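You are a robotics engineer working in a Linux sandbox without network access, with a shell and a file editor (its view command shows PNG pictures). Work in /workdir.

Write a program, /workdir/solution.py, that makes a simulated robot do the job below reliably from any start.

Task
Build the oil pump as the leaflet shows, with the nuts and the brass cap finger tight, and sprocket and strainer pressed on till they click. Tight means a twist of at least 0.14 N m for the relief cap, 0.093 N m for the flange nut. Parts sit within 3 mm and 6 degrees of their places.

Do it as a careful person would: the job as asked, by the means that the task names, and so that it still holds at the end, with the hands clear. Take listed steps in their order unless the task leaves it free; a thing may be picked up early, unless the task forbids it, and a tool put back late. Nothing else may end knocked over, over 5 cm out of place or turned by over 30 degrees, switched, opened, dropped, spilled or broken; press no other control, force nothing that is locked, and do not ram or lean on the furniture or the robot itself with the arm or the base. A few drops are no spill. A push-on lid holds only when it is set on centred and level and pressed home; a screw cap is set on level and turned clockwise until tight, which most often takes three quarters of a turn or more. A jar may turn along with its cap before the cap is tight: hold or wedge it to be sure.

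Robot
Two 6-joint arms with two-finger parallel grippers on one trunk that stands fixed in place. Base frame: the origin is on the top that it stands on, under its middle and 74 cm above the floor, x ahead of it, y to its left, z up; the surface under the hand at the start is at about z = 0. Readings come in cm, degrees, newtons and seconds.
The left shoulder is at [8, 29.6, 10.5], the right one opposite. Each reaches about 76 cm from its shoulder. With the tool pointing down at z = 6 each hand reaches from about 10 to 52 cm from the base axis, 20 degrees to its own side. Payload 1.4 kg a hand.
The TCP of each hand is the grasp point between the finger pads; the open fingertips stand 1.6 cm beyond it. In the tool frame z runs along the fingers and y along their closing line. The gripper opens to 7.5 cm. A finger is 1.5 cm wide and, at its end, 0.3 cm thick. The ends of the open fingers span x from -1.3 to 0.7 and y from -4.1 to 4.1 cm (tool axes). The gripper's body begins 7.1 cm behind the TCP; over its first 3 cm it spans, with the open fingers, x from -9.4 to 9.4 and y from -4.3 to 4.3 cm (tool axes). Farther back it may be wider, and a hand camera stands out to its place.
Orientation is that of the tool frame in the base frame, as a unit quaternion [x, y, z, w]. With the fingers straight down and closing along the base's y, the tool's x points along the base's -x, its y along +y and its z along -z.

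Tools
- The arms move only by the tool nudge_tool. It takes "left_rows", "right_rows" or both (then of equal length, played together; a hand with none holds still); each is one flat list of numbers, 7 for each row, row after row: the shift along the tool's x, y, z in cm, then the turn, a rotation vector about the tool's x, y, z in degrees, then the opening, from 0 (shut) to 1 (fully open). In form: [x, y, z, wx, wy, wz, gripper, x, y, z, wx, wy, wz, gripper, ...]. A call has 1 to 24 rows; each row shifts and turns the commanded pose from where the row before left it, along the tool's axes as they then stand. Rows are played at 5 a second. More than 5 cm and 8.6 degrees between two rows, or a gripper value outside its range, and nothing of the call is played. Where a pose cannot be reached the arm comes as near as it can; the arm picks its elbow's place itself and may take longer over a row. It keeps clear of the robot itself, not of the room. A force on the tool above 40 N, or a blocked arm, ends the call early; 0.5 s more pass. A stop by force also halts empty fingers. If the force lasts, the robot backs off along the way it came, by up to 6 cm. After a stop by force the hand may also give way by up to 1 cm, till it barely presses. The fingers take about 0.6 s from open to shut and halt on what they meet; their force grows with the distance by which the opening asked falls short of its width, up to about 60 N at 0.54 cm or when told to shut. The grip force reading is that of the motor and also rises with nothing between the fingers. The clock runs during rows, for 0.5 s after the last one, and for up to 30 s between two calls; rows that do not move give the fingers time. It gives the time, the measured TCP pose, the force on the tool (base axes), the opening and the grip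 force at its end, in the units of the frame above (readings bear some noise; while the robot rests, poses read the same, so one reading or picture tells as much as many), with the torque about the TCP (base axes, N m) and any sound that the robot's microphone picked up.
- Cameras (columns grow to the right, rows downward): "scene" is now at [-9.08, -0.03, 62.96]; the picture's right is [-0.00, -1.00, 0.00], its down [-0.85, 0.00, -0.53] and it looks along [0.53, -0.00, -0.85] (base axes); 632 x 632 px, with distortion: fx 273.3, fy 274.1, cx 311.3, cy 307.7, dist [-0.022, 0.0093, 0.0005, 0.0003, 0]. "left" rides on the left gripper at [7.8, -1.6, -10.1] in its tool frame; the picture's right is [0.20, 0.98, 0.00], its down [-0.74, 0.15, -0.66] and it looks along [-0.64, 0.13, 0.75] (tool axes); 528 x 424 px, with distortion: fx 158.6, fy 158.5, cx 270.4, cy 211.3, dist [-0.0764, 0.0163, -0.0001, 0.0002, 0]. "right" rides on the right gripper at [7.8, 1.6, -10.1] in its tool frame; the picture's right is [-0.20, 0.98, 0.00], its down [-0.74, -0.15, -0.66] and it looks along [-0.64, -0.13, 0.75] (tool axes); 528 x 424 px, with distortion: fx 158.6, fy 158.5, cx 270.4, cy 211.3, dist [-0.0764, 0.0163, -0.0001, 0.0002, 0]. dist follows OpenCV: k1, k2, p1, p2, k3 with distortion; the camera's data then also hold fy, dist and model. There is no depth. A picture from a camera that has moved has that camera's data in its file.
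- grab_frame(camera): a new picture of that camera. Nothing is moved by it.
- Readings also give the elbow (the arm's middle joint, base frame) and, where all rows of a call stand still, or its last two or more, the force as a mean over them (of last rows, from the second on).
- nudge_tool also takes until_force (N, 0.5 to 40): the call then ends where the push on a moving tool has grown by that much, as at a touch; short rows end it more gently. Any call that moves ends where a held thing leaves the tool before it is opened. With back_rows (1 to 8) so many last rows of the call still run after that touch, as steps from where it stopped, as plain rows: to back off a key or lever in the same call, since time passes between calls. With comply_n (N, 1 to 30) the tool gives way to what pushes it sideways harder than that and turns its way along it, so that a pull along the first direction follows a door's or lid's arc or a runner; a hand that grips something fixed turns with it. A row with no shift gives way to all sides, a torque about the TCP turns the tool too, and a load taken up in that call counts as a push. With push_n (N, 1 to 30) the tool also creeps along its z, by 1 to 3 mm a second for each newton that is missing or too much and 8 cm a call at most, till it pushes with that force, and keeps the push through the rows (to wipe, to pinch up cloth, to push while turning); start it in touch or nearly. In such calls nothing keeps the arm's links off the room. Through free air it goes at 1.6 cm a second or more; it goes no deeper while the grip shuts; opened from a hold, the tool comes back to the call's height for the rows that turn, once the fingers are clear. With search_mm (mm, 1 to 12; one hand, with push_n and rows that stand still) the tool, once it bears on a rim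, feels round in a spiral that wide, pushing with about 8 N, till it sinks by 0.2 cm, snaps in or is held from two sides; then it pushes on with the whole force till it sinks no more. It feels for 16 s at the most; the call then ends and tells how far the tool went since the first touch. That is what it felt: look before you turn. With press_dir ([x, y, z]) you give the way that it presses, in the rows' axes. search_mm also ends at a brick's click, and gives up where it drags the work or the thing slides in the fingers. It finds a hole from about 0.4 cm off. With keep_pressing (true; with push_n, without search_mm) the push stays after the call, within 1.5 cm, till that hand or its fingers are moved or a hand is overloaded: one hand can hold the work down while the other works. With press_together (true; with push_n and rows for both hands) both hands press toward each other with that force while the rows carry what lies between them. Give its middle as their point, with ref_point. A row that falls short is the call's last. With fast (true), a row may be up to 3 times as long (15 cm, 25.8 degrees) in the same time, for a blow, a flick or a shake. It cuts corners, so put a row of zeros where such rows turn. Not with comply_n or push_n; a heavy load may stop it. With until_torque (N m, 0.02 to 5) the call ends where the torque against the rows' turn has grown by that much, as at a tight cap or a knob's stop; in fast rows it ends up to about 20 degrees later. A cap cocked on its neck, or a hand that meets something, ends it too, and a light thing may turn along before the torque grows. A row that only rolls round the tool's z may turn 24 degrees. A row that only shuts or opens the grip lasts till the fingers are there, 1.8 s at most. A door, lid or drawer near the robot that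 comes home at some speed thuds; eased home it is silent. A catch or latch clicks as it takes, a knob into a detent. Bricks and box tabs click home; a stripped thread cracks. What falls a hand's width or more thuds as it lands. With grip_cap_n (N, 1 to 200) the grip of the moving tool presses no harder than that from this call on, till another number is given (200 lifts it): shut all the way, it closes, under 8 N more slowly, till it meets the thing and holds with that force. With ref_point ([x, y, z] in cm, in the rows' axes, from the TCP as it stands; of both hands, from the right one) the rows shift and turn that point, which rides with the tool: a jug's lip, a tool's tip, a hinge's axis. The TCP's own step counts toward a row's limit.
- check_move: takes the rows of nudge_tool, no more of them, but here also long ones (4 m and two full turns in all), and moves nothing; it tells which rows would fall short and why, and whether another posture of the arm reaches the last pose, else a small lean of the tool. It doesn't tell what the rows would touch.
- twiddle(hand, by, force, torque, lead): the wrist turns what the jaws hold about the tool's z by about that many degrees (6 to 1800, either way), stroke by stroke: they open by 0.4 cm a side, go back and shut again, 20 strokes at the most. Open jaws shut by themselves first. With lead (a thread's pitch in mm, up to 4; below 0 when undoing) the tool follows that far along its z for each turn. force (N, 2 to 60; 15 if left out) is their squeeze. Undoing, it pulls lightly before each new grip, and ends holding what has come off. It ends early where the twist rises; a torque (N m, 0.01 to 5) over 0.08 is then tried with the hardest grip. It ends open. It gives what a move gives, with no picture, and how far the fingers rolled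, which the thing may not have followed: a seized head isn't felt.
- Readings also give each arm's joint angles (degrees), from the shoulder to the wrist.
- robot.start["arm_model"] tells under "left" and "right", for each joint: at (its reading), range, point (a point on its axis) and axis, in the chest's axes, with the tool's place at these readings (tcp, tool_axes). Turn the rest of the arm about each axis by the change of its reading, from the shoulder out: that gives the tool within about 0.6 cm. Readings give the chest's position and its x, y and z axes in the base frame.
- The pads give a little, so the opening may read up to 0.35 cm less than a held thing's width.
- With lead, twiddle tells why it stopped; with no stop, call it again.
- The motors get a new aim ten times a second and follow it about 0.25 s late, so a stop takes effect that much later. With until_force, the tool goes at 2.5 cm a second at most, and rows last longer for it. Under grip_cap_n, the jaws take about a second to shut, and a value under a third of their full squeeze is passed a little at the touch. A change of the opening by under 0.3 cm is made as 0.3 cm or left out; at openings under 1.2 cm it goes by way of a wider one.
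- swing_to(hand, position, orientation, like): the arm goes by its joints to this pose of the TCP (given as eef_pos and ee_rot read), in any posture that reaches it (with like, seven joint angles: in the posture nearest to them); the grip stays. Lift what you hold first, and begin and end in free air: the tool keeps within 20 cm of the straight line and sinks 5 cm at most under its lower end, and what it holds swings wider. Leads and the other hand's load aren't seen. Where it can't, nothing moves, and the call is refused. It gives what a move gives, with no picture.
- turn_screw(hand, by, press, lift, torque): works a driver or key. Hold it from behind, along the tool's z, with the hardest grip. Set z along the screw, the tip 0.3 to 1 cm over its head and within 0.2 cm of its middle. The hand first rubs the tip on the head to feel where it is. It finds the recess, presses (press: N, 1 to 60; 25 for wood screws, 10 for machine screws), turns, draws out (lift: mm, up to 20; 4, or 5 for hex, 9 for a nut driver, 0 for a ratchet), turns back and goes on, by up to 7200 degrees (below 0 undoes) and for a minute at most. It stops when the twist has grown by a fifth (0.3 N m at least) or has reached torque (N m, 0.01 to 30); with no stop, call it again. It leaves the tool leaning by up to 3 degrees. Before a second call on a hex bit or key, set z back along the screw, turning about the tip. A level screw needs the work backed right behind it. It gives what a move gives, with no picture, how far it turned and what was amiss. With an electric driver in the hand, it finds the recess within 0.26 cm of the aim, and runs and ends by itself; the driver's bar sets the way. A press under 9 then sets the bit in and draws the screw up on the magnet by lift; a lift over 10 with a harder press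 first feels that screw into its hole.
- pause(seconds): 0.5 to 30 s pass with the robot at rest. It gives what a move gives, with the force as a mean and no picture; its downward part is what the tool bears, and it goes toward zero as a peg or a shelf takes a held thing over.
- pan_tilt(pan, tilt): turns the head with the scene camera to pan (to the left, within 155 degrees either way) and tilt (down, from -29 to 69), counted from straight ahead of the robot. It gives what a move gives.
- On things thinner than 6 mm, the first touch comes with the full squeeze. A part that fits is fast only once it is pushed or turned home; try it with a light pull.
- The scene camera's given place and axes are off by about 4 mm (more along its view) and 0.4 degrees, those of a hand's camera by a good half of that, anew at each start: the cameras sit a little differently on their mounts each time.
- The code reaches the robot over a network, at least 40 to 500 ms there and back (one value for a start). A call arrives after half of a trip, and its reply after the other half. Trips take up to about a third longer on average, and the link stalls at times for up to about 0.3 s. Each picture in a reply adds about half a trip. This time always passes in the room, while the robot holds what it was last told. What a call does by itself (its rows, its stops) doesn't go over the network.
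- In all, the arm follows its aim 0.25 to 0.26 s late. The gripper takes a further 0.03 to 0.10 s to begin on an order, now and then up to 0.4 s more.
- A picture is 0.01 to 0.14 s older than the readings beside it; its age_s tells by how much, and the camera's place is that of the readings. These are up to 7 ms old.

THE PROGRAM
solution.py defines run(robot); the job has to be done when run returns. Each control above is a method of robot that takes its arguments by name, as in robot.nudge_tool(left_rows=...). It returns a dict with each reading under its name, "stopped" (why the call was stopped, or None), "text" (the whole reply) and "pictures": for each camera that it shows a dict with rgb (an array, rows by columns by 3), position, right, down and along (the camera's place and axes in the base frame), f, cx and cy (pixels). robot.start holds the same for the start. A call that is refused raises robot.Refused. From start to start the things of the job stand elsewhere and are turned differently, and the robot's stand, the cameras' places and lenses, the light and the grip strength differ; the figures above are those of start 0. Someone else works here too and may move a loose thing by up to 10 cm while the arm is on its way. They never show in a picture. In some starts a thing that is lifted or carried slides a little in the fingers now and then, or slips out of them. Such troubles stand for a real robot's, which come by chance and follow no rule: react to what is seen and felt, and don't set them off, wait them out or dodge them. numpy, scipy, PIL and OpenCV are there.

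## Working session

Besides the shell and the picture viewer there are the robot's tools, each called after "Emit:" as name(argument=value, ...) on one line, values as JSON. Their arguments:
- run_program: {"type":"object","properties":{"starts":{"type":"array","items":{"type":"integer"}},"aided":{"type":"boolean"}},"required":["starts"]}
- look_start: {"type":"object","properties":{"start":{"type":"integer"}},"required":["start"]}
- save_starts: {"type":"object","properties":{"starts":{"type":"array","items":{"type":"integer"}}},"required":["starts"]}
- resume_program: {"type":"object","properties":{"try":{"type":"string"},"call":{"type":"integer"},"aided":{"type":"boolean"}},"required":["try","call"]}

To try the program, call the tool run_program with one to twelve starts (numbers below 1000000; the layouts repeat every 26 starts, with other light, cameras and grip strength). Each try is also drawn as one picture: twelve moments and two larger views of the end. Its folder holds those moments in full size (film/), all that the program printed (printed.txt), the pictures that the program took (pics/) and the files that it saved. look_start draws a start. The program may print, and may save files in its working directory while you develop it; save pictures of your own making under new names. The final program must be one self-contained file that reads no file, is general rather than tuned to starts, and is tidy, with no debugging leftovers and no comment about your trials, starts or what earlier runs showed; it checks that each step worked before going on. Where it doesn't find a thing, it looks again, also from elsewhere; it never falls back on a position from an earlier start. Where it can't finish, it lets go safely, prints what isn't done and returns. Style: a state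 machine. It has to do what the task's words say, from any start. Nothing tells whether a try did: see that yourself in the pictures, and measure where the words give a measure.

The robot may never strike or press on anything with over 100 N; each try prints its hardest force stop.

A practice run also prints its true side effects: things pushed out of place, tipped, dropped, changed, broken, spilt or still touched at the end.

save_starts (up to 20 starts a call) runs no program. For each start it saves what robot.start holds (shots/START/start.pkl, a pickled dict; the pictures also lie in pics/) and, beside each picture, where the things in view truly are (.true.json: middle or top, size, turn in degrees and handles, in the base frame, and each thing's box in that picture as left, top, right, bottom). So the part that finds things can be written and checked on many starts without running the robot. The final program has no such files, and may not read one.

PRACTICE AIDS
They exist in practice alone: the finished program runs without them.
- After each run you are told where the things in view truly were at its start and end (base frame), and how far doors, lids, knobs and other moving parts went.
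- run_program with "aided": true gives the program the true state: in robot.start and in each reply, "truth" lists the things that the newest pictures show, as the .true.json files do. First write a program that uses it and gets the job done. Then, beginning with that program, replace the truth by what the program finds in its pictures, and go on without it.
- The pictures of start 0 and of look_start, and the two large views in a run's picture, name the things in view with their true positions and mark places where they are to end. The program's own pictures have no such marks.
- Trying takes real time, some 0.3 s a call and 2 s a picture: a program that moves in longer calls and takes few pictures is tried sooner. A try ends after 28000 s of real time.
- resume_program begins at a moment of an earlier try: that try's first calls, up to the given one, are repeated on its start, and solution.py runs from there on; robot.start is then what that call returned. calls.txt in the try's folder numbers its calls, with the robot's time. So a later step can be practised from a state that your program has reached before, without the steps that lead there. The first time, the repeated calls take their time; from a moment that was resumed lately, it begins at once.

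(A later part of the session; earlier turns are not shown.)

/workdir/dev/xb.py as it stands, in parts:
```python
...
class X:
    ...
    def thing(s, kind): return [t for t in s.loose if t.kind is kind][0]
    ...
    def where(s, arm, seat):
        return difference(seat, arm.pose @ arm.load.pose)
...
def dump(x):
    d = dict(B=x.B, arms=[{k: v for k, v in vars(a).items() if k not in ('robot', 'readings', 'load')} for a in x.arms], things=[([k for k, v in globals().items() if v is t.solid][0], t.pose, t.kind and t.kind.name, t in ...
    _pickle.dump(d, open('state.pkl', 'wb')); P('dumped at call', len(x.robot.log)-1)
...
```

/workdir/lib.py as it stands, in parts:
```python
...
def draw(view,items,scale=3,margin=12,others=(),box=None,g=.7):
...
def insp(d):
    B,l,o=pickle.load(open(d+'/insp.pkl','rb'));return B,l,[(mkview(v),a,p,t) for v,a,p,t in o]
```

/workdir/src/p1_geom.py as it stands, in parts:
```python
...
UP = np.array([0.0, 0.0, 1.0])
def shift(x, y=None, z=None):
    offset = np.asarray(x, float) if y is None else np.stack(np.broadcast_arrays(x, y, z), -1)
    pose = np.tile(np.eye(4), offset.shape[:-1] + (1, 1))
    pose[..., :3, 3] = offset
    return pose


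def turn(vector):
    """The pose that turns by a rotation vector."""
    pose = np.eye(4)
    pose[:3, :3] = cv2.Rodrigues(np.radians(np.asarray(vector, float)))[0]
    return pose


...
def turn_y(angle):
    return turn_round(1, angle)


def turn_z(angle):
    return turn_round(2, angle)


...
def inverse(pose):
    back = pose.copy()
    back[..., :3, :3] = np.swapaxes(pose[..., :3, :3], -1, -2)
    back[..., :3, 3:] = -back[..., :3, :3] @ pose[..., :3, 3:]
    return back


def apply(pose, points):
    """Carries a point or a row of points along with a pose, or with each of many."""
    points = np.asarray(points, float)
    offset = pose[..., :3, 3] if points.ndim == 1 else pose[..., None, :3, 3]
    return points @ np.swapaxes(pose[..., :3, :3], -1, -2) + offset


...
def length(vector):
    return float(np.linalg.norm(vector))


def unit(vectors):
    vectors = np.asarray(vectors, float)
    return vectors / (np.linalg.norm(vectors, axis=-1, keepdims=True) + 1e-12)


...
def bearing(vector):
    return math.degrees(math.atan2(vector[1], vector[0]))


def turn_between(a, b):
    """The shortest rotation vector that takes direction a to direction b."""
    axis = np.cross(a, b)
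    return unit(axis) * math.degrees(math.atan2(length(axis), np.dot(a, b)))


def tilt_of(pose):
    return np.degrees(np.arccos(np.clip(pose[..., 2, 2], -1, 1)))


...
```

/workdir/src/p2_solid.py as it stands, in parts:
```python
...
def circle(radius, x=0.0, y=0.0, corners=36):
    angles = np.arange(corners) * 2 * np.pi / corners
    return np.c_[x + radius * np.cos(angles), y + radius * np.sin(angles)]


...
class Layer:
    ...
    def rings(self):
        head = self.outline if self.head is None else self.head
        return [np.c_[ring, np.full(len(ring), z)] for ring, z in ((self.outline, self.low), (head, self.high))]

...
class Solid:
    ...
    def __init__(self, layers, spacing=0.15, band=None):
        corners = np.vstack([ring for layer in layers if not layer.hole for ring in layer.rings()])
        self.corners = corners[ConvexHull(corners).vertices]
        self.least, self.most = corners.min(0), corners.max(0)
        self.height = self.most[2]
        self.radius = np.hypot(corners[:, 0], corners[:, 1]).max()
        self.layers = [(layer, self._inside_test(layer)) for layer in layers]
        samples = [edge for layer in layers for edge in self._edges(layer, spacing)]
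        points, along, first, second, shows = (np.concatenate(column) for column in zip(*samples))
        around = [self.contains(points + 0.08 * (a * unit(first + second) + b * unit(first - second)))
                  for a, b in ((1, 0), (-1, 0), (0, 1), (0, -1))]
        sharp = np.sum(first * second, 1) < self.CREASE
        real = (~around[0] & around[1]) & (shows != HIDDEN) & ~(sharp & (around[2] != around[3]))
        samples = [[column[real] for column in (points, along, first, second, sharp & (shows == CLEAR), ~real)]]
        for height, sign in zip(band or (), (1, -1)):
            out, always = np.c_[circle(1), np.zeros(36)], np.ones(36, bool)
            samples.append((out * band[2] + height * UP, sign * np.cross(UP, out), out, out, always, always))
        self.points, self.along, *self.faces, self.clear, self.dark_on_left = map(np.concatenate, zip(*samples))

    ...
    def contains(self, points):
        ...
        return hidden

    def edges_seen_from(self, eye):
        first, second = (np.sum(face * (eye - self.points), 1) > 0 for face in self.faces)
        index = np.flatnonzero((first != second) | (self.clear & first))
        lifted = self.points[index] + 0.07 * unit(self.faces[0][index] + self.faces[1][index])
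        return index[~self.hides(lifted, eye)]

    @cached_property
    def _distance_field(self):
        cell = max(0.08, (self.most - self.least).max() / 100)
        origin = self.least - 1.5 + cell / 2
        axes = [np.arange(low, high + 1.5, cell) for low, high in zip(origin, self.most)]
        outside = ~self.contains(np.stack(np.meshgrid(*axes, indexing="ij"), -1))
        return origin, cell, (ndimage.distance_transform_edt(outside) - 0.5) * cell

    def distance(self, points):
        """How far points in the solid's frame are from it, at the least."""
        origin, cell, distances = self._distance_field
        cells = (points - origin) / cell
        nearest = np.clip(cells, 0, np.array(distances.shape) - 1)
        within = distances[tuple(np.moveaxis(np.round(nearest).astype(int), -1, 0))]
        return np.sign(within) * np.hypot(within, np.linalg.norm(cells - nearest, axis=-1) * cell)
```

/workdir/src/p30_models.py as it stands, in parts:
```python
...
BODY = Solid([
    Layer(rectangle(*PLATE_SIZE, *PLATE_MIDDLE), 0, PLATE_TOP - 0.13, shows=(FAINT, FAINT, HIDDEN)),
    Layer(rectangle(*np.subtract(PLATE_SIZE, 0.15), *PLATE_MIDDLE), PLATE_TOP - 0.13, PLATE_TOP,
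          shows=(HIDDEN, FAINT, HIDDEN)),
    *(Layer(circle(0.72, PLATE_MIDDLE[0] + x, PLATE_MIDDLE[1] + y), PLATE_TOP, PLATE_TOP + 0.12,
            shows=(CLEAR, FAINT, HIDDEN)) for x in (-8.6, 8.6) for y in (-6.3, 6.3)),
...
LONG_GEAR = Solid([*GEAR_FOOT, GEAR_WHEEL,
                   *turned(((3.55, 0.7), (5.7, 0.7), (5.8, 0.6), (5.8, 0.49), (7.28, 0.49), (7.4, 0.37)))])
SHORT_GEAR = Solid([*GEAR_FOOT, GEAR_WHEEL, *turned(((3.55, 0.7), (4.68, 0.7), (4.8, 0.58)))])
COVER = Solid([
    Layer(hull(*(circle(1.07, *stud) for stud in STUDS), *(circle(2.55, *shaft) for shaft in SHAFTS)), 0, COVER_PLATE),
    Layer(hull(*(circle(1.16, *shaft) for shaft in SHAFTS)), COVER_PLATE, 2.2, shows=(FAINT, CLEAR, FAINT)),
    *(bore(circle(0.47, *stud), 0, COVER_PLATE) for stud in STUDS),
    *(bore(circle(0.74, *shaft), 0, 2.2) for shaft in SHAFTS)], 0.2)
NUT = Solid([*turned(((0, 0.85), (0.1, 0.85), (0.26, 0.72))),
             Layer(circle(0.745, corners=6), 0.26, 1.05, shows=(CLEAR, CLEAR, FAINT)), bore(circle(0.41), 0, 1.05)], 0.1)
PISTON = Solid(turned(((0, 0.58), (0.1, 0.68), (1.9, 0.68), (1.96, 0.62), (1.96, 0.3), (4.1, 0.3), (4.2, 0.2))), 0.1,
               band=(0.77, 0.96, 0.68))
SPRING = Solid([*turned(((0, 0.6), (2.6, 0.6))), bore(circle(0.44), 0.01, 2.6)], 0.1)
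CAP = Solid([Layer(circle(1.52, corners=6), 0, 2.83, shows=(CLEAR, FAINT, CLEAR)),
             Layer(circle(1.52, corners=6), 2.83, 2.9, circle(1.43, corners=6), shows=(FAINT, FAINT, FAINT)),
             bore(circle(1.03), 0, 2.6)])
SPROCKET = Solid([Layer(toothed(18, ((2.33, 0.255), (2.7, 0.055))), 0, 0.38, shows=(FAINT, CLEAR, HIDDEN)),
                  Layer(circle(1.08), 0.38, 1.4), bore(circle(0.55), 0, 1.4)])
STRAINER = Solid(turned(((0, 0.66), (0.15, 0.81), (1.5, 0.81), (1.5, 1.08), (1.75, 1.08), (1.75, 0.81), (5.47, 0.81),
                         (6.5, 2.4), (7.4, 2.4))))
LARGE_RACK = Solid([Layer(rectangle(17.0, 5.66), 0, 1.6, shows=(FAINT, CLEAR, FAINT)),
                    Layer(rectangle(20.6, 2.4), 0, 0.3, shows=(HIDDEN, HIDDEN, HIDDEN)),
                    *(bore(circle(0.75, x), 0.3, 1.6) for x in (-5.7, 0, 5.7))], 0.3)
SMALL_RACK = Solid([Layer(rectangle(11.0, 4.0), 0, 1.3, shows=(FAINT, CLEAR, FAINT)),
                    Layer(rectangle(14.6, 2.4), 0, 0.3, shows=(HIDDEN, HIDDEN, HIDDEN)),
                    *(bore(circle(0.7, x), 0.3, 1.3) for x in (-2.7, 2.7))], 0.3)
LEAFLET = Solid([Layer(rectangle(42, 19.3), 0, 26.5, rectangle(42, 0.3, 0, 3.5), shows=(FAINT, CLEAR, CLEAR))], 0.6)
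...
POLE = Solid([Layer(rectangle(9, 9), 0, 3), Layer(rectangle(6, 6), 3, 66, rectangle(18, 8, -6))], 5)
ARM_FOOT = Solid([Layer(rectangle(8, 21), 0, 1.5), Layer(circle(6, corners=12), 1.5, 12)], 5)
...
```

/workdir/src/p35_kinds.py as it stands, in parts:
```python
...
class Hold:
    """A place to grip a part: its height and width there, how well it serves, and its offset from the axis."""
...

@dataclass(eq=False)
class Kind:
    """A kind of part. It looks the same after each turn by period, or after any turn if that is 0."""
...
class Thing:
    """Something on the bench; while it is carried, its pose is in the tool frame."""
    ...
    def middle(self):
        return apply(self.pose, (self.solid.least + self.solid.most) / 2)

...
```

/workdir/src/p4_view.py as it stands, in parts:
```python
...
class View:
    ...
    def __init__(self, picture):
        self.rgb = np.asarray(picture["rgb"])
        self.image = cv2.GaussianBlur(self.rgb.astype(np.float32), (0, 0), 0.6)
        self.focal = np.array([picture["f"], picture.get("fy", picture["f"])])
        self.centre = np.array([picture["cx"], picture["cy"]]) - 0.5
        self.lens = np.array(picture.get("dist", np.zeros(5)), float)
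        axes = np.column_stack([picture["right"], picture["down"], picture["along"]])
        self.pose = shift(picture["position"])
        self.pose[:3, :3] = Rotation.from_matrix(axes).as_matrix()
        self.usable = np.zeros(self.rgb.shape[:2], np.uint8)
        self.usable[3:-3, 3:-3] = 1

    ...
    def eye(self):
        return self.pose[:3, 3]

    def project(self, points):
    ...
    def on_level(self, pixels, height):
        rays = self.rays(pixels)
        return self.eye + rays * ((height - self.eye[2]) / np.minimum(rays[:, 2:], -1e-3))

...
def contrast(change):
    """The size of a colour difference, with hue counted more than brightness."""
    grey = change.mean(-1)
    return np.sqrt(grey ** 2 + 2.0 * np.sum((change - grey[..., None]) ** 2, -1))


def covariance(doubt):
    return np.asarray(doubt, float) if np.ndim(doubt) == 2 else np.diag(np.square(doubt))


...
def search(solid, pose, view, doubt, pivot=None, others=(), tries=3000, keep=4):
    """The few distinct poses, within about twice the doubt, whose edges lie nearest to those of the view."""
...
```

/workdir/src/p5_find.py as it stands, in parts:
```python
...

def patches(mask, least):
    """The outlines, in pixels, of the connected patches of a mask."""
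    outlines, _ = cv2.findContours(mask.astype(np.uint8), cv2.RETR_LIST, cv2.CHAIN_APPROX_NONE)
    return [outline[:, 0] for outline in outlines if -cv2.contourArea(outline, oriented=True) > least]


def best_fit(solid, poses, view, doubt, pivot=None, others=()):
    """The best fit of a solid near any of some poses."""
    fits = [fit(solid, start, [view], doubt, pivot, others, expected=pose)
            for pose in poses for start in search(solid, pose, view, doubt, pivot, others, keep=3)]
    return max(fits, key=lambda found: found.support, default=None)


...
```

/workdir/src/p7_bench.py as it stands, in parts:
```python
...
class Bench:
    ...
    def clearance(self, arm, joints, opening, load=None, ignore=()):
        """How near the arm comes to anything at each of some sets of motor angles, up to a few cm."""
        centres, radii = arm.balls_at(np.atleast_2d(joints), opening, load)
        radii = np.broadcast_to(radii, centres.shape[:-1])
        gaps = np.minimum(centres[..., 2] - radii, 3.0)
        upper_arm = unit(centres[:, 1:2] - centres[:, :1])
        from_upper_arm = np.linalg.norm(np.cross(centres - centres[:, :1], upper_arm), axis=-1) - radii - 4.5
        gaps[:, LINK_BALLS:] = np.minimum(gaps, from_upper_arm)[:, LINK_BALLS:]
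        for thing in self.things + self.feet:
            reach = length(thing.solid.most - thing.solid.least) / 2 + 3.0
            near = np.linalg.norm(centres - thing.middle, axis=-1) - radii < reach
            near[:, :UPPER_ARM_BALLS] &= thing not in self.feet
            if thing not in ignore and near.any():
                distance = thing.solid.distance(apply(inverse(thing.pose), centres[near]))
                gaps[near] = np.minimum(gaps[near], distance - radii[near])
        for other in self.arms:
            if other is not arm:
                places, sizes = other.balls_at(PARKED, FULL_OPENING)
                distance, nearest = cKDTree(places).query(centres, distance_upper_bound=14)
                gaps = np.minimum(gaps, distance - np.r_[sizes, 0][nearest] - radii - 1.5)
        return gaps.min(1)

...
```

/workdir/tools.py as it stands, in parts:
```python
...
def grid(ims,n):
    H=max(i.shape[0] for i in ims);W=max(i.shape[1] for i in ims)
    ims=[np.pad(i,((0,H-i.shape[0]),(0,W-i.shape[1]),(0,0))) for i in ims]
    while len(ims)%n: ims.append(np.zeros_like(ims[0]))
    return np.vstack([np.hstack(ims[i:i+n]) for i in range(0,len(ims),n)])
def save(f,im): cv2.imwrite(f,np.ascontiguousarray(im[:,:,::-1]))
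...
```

View /workdir/tmp/a.png

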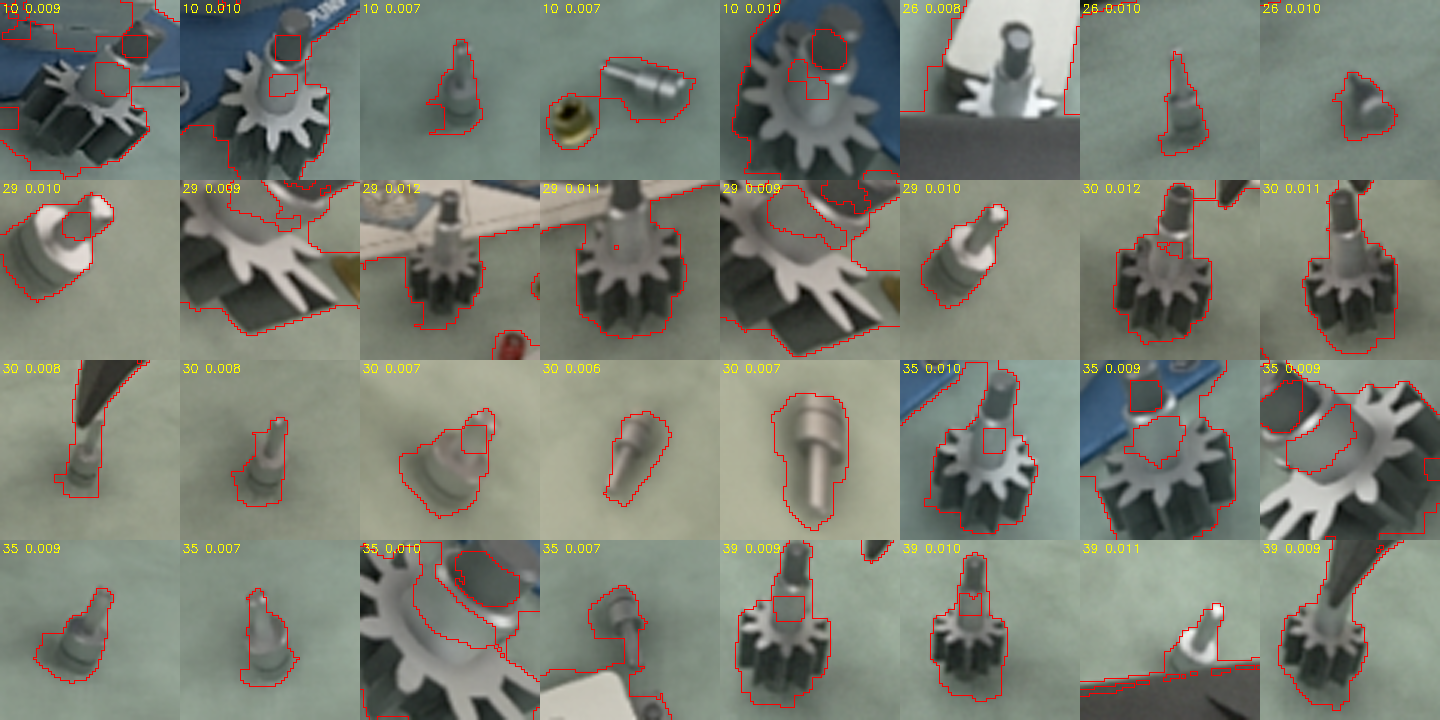

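```bash
cd /workdir && python3 - <<'E'
s=open('src/p35_kinds.py').read()
a=s.index('@dataclass(eq=False)\nclass Kind');b=s.index('@dataclass(eq=False)\nclass Thing')
s=s[:a]+'''GREY, BRASS, RED = range(3)


@dataclass(eq=False)
class Kind:
    """A kind of part, with the tilts at which it can lie.

    It looks the same after each turn by period, or after any turn if that is 0.
    """
    name: str
    solid: Solid
    period: float
    tilts: tuple
    holds: tuple
    flats: tuple = tuple(range(0, 360, 15))
    colour: int = GREY
    squeeze: float = 60.0

    @cached_property
    def resting_poses(self):
        """For each tilt, poses of all headings with the part's middle over the origin."""
        groups = []
        for tilt in self.tilts:
            headings = np.arange(0, 360 if tilt % 180 else self.period or 1, 12)
            poses = turn_z(headings) @ turn_y(tilt) @ turn_z(self.period / 2) @ shift(-self.solid.middle)
            groups.append(shift(0, 0, -apply(poses[0], self.solid.corners)[:, 2].min()) @ poses)
        return groups


HEXAGON = tuple(range(0, 360, 60))
LONG = Kind("long shaft gear", LONG_GEAR, 36, (0, 90, 109), (Hold(5.0, 1.4), Hold(6.6, 1.0, -0.5), Hold(2.4, 3.7, -3)))
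SHORT = Kind("short shaft gear", SHORT_GEAR, 36, (0, 49, 90, 133, 180), (Hold(4.2, 1.4), Hold(2.4, 3.7, -3)))
LID = Kind("pump cover", COVER, 360, (0, 180),
           (Hold(1.65, 2.32), Hold(1.65, 2.32, -1, 1.2), Hold(1.65, 2.32, -1, -1.2)), (0, 180))
FLANGE_NUT = Kind("flange nut", NUT, 60, (0, 100, 180), (Hold(0.9, 1.29),), HEXAGON, BRASS, 40)
RELIEF_PISTON = Kind("relief piston", PISTON, 0, (0, 90), (Hold(3.7, 0.6), Hold(1.5, 1.36, -2)))
RELIEF_SPRING = Kind("relief spring", SPRING, 0, (0, 90), (Hold(2.1, 1.2), Hold(1.3, 1.2, -1)), colour=RED, squeeze=20)
RELIEF_CAP = Kind("relief cap", CAP, 60, (0, 90, 180), (Hold(1.9, 2.6),), HEXAGON, BRASS)
DRIVE = Kind("drive sprocket", SPROCKET, 20, (0, 180), (Hold(1.1, 2.2),))
FILTER = Kind("oil strainer", STRAINER, 0, (76, 88, 180), (Hold(6.95, 4.8), Hold(3.4, 1.6, -2)))


'''+s[b:]
s=s.replace("return apply(self.pose, (self.solid.least + self.solid.most) / 2)","return apply(self.pose, self.solid.middle)")
open('src/p35_kinds.py','w').write(s)

s=open('src/p2_solid.py').read()
s=s.replace('''        corners = np.vstack([ring for layer in layers if not layer.hole for ring in layer.rings()])
''','''        self.pieces = [np.vstack(layer.rings()) for layer in layers if not layer.hole]
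        corners = np.vstack(self.pieces)
''')
s=s.replace('''        self.height = self.most[2]
        self.radius = np.hypot(corners[:, 0], corners[:, 1]).max()
''','''        self.middle, self.radius = (self.least + self.most) / 2, length(self.most - self.least) / 2
''')
open('src/p2_solid.py','w').write(s)
s=open('src/p7_bench.py').read()
s=s.replace('''            reach = length(thing.solid.most - thing.solid.least) / 2 + 3.0
            near = np.linalg.norm(centres - thing.middle, axis=-1) - radii < reach
''','''            near = np.linalg.norm(centres - thing.middle, axis=-1) - radii < thing.solid.radius + 3.0
''')
open('src/p7_bench.py','w').write(s)

s=open('src/p4_view.py').read()
s=s.replace('''    @cached_property
    def edge_distances''','''    @cached_property
    def foreground(self):
        """For each pixel the colour of the part that it may show, or -1 for the bare bench."""
        soft = cv2.GaussianBlur(np.log(self.image + 25), (0, 0), 0.7)
        slope = np.hypot(*(contrast(cv2.Scharr(soft, -1, *order, scale=1 / 32)) for order in ((1, 0), (0, 1))))
        edges = slope > 0.022 + 3 * np.percentile(slope[self.usable > 0], 25)
        greyer, warmer, lighter = np.moveaxis(cv2.GaussianBlur(self.colours, (0, 0), 1), -1, 0)
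        marked = ~grown(~grown(edges, 2), 3) | (np.abs(greyer) > 0.065) | (np.abs(warmer) > 0.3) | (lighter < -1.1)
        holes, _ = ndimage.label(~marked)
        marked |= np.bincount(holes.ravel())[holes] < 150
        colour = np.where(warmer < 0.4, GREY, np.where(greyer > 0.3 * warmer, RED, BRASS))
        return np.where(marked, colour, -1)

    def polygons(self, solid, pose):
        """Convex polygons, in whole pixels, that together cover a solid."""
        pixels = np.round(self.project(apply(pose, np.vstack(solid.pieces)))).clip(-9999, 9999).astype(np.int32)
        return [cv2.convexHull(piece) for piece in np.split(pixels, np.cumsum([len(p) for p in solid.pieces[:-1]], dtype=int))]

    def covered_by(self, shapes):
        mask = np.zeros_like(self.usable)
        for solid, pose in shapes:
            if (apply(pose, solid.middle) - self.eye) @ self.pose[:3, 2] > 0:
                for polygon in self.polygons(solid, pose):
                    cv2.fillConvexPoly(mask, polygon, 1)
        return mask > 0

    def leave_out(self, centres, radii):
        """Marks the pixels that some balls cover as not usable."""
        for centre, radius in zip(centres, radii):
            if (centre - self.eye) @ self.pose[:3, 2] > radius:
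                rim = apply(shift(centre) @ turn(turn_between(UP, unit(centre - self.eye))),
                            np.c_[circle(1.1 * radius, corners=12), np.zeros(12)])
                cv2.fillConvexPoly(self.usable, cv2.convexHull(self.project(rim).clip(-9999, 9999).astype(np.int32)), 0)

    @cached_property
    def edge_distances''')
s=s.replace('''def covariance(doubt):''','''def grown(mask, pixels):
    return cv2.dilate(mask.astype(np.uint8), np.ones((2 * pixels + 1,) * 2, np.uint8)) > 0


def covariance(doubt):''')
s=s.replace("self.image = cv2.GaussianBlur(self.rgb.astype(np.float32), (0, 0), 0.6)","self.image = cv2.GaussianBlur(self.rgb.astype(np.float32), (0, 0), 0.6)\n        self.image *= np.clip(150 / np.percentile(self.image[:len(self.image) * 3 // 5], 70), 0.8, 1.8)")
open('src/p4_view.py','w').write(s)

s=open('src/p5_find.py').read()
s=s.replace('''def best_fit(solid, poses, view, doubt, pivot=None, others=()):''','''def best_fit(solid, poses, view, doubt, pivot=None, others=(), tries=3000):''')
s=s.replace("search(solid, pose, view, doubt, pivot, others, keep=3)","search(solid, pose, view, doubt, pivot, others, tries, 1 + tries // 1000)")
s+='''

def resting_pivot(solid, pose):
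    """A level frame in the middle of a part; if the part lies, x runs along it."""
    return shift(apply(pose, solid.middle)) @ turn_z(bearing(pose[:3, 2]))


def resting_doubt(pose, place, heading):
    lies = 20 < tilt_of(pose) < 160
    return (place, place, 0.12, 3 if lies else 0.7, 3 if lies else 0.7, heading)


def landed(view, pixel, kind, pose, shapes):
    """A resting pose, moved along the line of sight through a pixel onto whatever is there."""
    height = apply(pose, kind.solid.middle)[2]
    feet = view.on_level([pixel], np.arange(6.0, -0.01, -0.1)[:, None] + height) - height * UP
    borne = np.any([solid.contains(apply(inverse(place), feet - 0.06 * UP)) for solid, place in shapes], 0)
    return shift(feet[np.argmax(borne | (feet[:, 2] < 0.05))]) @ pose


def match_silhouette(view, solid, pose, evidence):
    """The greatest sum of the evidence under a solid's silhouette, and the shift in pixels that gives it."""
    polygons = view.polygons(solid, pose)
    left, top, wide, high = cv2.boundingRect(np.vstack(polygons))
    template = np.zeros((high, wide), np.float32)
    for polygon in polygons:
        cv2.fillConvexPoly(template, polygon - (left, top), 1)
    patch, corner = evidence
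    spare = np.clip((np.array(patch.shape) - template.shape) // 2 - np.array(patch.shape) // 6, 0, None)
    patch = patch[spare[0]:len(patch) - spare[0], spare[1]:patch.shape[1] - spare[1]]
    if high > patch.shape[0] or wide > patch.shape[1]:
        return 0.0, np.zeros(2)
    _, best, _, place = cv2.minMaxLoc(cv2.matchTemplate(patch, template, cv2.TM_CCORR))
    return best, corner + spare[::-1] + place - (left, top)


def identify(view, blob, unseen, kinds, shapes):
    """The part that best explains a blob of pixels, and the support for it."""
    left, top, wide, high = cv2.boundingRect(blob.astype(np.uint8))
    centre, size = np.array([left + wide // 2, top + high // 2]), max(wide, high) * 3 // 2 + 6
    guesses = []
    for kind in kinds:
        own = view.foreground == kind.colour
        if np.sum(own & blob) < 0.2 * blob.sum():
            continue
        votes = np.where(own & blob, 1, np.where(unseen | (view.foreground >= 0), -0.1, -1)).astype(np.float32)
        evidence = cv2.getRectSubPix(votes, (2 * size + 1,) * 2, centre.astype(float)), centre - size
        for poses in kind.resting_poses:
            poses = landed(view, centre, kind, poses[0], ()) @ inverse(poses[0]) @ poses
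            matches = [(*match_silhouette(view, kind.solid, pose, evidence), kind, pose) for pose in poses]
            guesses += sorted(matches, key=lambda match: -match[0])[:2]
    guesses.sort(key=lambda guess: -guess[0])
    best = 0.0, None, 0.0
    for score, offset, kind, pose in guesses[:14]:
        if score > 0.7 * guesses[0][0] > 0:
            pose = landed(view, centre + offset, kind, shift(-apply(pose, kind.solid.middle) * (1, 1, 0)) @ pose, shapes)
            found = best_fit(kind.solid, [pose], view, resting_doubt(pose, 0.25, 7), resting_pivot(kind.solid, pose),
                             shapes, 1000)
            DBG.append((kind.name, round(float(tilt_of(pose))), round(score / guesses[0][0], 2), round(found.support, 2), found.count))
            if found.support * score ** 0.5 > best[0]:
                best = found.support * score ** 0.5, Thing(kind.solid, found.pose, kind), found.support
    return best[1:]


def blobs(view, mask, nearest, farthest):
    """Yields the blobs of a mask that have the size of parts, the largest first, each with its place."""
    _, labels, stats, centres = cv2.connectedComponentsWithStats(mask.astype(np.uint8))
    for label in 1 + np.argsort(-stats[1:, cv2.CC_STAT_AREA]):
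        place = view.on_level([centres[label]], 1.0)[0]
        distance, depth = length(place - view.eye), (place - view.eye) @ view.pose[:3, 2]
        area = stats[label, cv2.CC_STAT_AREA] * depth ** 3 / distance / np.prod(view.focal)
        if nearest < distance < farthest and 1.2 < area < 200:
            yield labels == label, place


def find_parts(view, shapes, kinds):
    """The parts that a close view shows apart from the known shapes, and the places of blobs that fit none."""
    shapes, parts, puzzles = list(shapes), [], []
    unseen = grown(view.covered_by(shapes) | (view.usable == 0), 2)
    unexplained = (view.foreground >= 0) & ~unseen
    while True:
        blob, place = next(blobs(view, grown(~grown(~unexplained, 1), 1), 0, CLOSE_RANGE), (None, None))
        if blob is None:
            return parts, puzzles
        DBG.append(place)
        part, support = identify(view, blob, unseen, kinds, shapes)
        covered = blob & grown(view.covered_by([(part.solid, part.pose)] if support > 0.4 else []), 3)
        if covered.any():
            part.support = support
            parts.append(part)
            shapes.append((part.solid, part.pose))
            unseen |= covered
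        else:
            puzzles.append(place)
        unexplained &= ~(covered if covered.any() else blob)
'''
s=s.replace("def patches(","CLOSE_RANGE = 30.0\nDBG = []\n\n\ndef patches(")
open('src/p5_find.py','w').write(s)
E
cat > dev/d5.py <<'E'
import sys,time; sys.path.insert(0,'/workdir')
import os; os.environ['OMP_NUM_THREADS']=os.environ['OPENBLAS_NUM_THREADS']='1'
from lib import *
cv2.setNumThreads(1)
KINDS = {k.name: k for k in (LONG, SHORT, LID, FLANGE_NUT, RELIEF_PISTON, RELIEF_SPRING, RELIEF_CAP, DRIVE, FILTER)}
def one(d):
    B,l,O=insp(d);res=[]
    for i,(v,a,p,tr) in enumerate(O):
        if abs(length(v.eye-p)-21.5)>5: continue
        sh=[(BODY,B),(LARGE_RACK,B@shift(-26.06,4.06,0)),(SMALL_RACK,B@shift(26,4.3,0))]+[(LEAFLET,x) for x in l]
        for k,(S,T) in enumerate(sh):
            if length(apply(T,S.middle)-v.eye)<28+S.radius:
                f=best_fit(S,[T],v,[.5,.5,.1,.3,.3,.5],tries=1000)
                if f.support>.4: sh[k]=(S,f.pose)
        sh+=[(POLE,np.eye(4))]+[(ARM_FOOT,shift(6,y,0)) for y in (-30,30)]
        DBG.clear();t0=time.time();parts,puz=find_parts(v,sh,KINDS.values());dt=time.time()-t0
        res.append((d,i,[(t.kind.name,t.pose,t.support) for t in parts],puz,list(DBG),dt))
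    return res
if __name__=='__main__':
    from multiprocessing import Pool
    R=sum(Pool(2).map(one,sorted(glob.glob('runs/018_start*')),1),[]);pickle.dump(R,open('tmp/det.pkl','wb'))
E
cat > dev/d6.py <<'E'
import sys; sys.path.insert(0,'/workdir')
from lib import *
KINDS = {k.name: k for k in (LONG, SHORT, LID, FLANGE_NUT, RELIEF_PISTON, RELIEF_SPRING, RELIEF_CAP, DRIVE, FILTER)}
R=pickle.load(open('tmp/det.pkl','rb'));C={};good={};ims=[]
def show(v,c,items,txt,dbg):
    u=v.project(c);im=draw(v,items or [(NUT,shift(0,0,-999))],190,box=(*(u-32),*(u+32)));cv2.putText(im,txt,(2,12),0,.4,(255,255,0));ims.append(im)
    js=[j for j,e in enumerate(dbg) if isinstance(e,np.ndarray) and length(e-c)<4];out=[]
    if js:
        for e in dbg[min(js,key=lambda j:length(dbg[j]-c))+1:]:
            if isinstance(e,np.ndarray): break
            out.append((e[0].split()[0 if 'gear' in e[0] else 1][:4],)+e[1:])
    print(txt,*sorted(out,key=lambda e:-e[3]*e[2]**.5)[:3])
for d,i,parts,puz,dbg,dt in R:
    if d not in C: C={d:insp(d)}
    v,a,p,tr=C[d][2][i];hit=set()
    for n,T,s in parts:
        S=KINDS[n].solid;c=apply(T,S.middle);m=[j for j,t in enumerate(tr) if t['name']==n and length(c-t['centre'])<2]
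        hit|=set(m);tl=float(tilt_of(T))
        if m and abs(tr[m[0]]['tilt']-tl)<12: good.setdefault(n,[]).append(s)
        else: show(v,c,[(S,T)],f"{d[-2:]}/{i} {'TILT' if m else 'FALSE'} {n.split()[1][:4]} {tl:.0f} {s:.2f}",dbg)
    for j,t in enumerate(tr):
        c=np.array(t['centre'])
        if t['name'] in KINDS and j not in hit and length(c-p)<6: show(v,c,[],f"{d[-2:]}/{i} MISS {t['name'].split()[1][:4]} {t['tilt']}",dbg)
for n,s in good.items(): print(n,len(s),np.percentile(s,(0,20,50,100)).round(2))
print(len(R),np.mean([r[-1] for r in R]),len(ims));save('tmp/a.png',grid(ims[:40],8))
E
time python3 dev/d5.py && python3 dev/d6.py | tr -d "',"
```

```text
10/0 FALSE shaf 91 0.61 (long 90 0.95 0.61 229) (shor 49 0.94 0.45 288) (shor 180 0.99 0.33 208)
10/0 FALSE pist 92 0.41 (pist 90 0.96 0.41 91) (pist 0 0.89 0.32 99) (pist 90 1.0 0.25 107)
10/4 FALSE shaf 0 0.81 (shor 0 0.96 0.81 264) (shor 0 0.95 0.81 264) (long 0 0.9 0.82 284)
10/4 MISS shaf 0 (shor 0 0.96 0.81 264) (shor 0 0.95 0.81 264) (long 0 0.9 0.82 284)
10/6 TILT spri 88 0.93 (spri 90 1.0 0.93 89) (spri 0 0.99 0.81 116) (spri 90 1.0 0.77 116)
10/7 FALSE pist 93 0.51 (pist 90 1.0 0.51 130) (pist 0 0.91 0.51 125) (pist 90 0.8 0.51 131)
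10/7 MISS pist 0 (pist 90 1.0 0.51 130) (pist 0 0.91 0.51 125) (pist 90 0.8 0.51 131)
10/10 FALSE shaf 0 0.72 (shor 0 0.9 0.72 284) (shor 0 0.89 0.72 284) (shor 180 0.92 0.68 210)
26/0 MISS shaf 0
26/1 FALSE stra 74 0.41 (stra 76 0.83 0.41 182) (stra 76 0.82 0.39 185) (stra 88 0.79 0.39 198)
26/1 FALSE pist 91 0.41 (pist 90 0.95 0.41 131) (pist 90 1.0 0.38 139) (pist 0 0.94 0.36 127)
26/1 MISS cove 0 (stra 76 0.83 0.41 182) (stra 76 0.82 0.39 185) (stra 88 0.79 0.39 198)
26/3 FALSE pist 90 0.56 (pist 90 0.91 0.56 85) (pist 90 0.82 0.39 143) (stra 88 0.79 0.36 166)
26/3 TILT spri 89 0.88 (spri 90 1.0 0.88 89) (spri 0 0.99 0.77 116) (spri 90 1.0 0.73 116)
26/10 FALSE pist 90 0.58 (pist 90 1.0 0.58 79) (long 90 0.91 0.35 237) (pist 90 0.98 0.32 149)
29/2 TILT shaf 180 0.70 (shor 180 0.84 0.7 107) (shor 180 0.8 0.44 115) (shor 133 0.97 0.38 173)
29/2 MISS cove 0 (cove 180 0.93 0.32 204) (cove 0 0.98 0.31 295) (cove 180 0.95 0.3 198)
29/7 MISS nut 0
29/9 FALSE shaf 1 0.73 (shor 0 0.85 0.74 251) (shor 0 0.86 0.73 251) (shor 180 0.86 0.71 195)
29/9 MISS shaf 0 (shor 0 0.85 0.74 251) (shor 0 0.86 0.73 251) (shor 180 0.86 0.71 195)
29/11 TILT shaf 180 0.74 (shor 180 1.0 0.74 206) (shor 180 0.99 0.74 205) (shor 0 0.99 0.74 277)
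30/0 FALSE shaf 0 0.70 (shor 0 0.96 0.7 170) (shor 0 0.95 0.7 170) (shor 180 0.95 0.64 139)
30/2 TILT spro 180 0.60 (spro 180 1.0 0.6 158) (spro 180 1.0 0.6 158) (spro 0 0.99 0.59 310)
30/2 FALSE shaf 0 0.50 (shor 0 0.94 0.5 122) (shor 133 0.94 0.48 134) (long 109 0.95 0.47 123)
30/3 FALSE pist 90 0.64 (pist 90 0.94 0.64 25) (pist 90 1.0 0.36 100)
30/5 TILT cap 90 0.50 (cap 90 1.0 0.5 53) (cap 0 0.82 0.51 83) (cap 180 0.76 0.48 113)
30/8 TILT spri 88 0.91 (spri 90 1.0 0.91 89) (spri 0 0.96 0.84 116) (spri 90 1.0 0.78 116)
35/0 FALSE spro 180 0.45 (spro 180 0.94 0.45 153) (spro 180 0.97 0.41 154) (shor 90 0.93 0.38 210)
35/6 FALSE shaf 0 0.74 (shor 0 0.99 0.74 265) (long 0 0.96 0.75 297) (shor 0 1.0 0.73 256)
35/8 TILT spri 92 0.84 (spri 90 1.0 0.84 89) (spri 0 0.99 0.81 116) (spri 90 1.0 0.76 116)
35/11 FALSE shaf 0 0.76 (shor 0 0.9 0.76 273) (shor 0 0.89 0.76 273) (shor 180 0.92 0.71 219)
35/11 TILT shaf 132 0.44 (shor 133 0.99 0.44 215) (shor 133 0.99 0.4 220) (long 109 0.98 0.39 226)
35/12 MISS cove 0
39/0 FALSE shaf 107 0.44
39/3 FALSE cove 180 0.48 (cove 180 0.79 0.48 197) (stra 88 0.98 0.33 245) (stra 76 0.94 0.29 252)
39/3 TILT shaf 180 0.77 (shor 180 0.99 0.77 112) (shor 180 0.97 0.77 125) (shor 0 0.96 0.77 136)
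39/5 MISS nut 0
39/6 TILT spri 90 0.93 (spri 90 1.0 0.93 89) (spri 90 1.0 0.8 116) (spri 0 0.99 0.78 116)
39/6 MISS pist 0
39/10 MISS nut 0
39/11 FALSE shaf 0 0.73 (shor 0 1.0 0.73 252) (shor 0 0.99 0.73 259) (shor 180 1.0 0.72 189)
real	3m58.390s
user	7m18.387s
sys	0m3.987s
Traceback (most recent call last):
  File "/workdir/dev/d6.py", line 23, in <module>
    if t['name'] in KINDS and j not in hit and length(c-p)<6: show(v,c,[],f"{d[-2:]}/{i} MISS {t['name'].split()[1][:4]} {t['tilt']}",dbg)
                                                              ~~~~^^^^^^^^^^^^^^^^^^^^^^^^^^^^^^^^^^^^^^^^^^^^^^^^^^^^^^^^^^^^^^^^^^^^^^^^
  File "/workdir/dev/d6.py", line 6, in show
    u=v.project(c);im=draw(v,items or [(NUT,shift(0,0,-999))],190,box=(*(u-32),*(u+32)));cv2.putText(im,txt,(2,12),0,.4,(255,255,0));ims.append(im)
                      ~~~~^^^^^^^^^^^^^^^^^^^^^^^^^^^^^^^^^^^^^^^^^^^^^^^^^^^^^^^^^^^^^^
  File "/workdir/lib.py", line 16, in draw
    im=cv2.resize(gam(view.rgb[lo[1]:hi[1],lo[0]:hi[0]],g),None,fx=scale,fy=scale,interpolation=cv2.INTER_CUBIC)
cv2.error: OpenCV(4.12.0) /io/opencv/modules/imgproc/src/resize.cpp:4208: error: (-215:Assertion failed) !ssize.empty() in function 'resize'
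```

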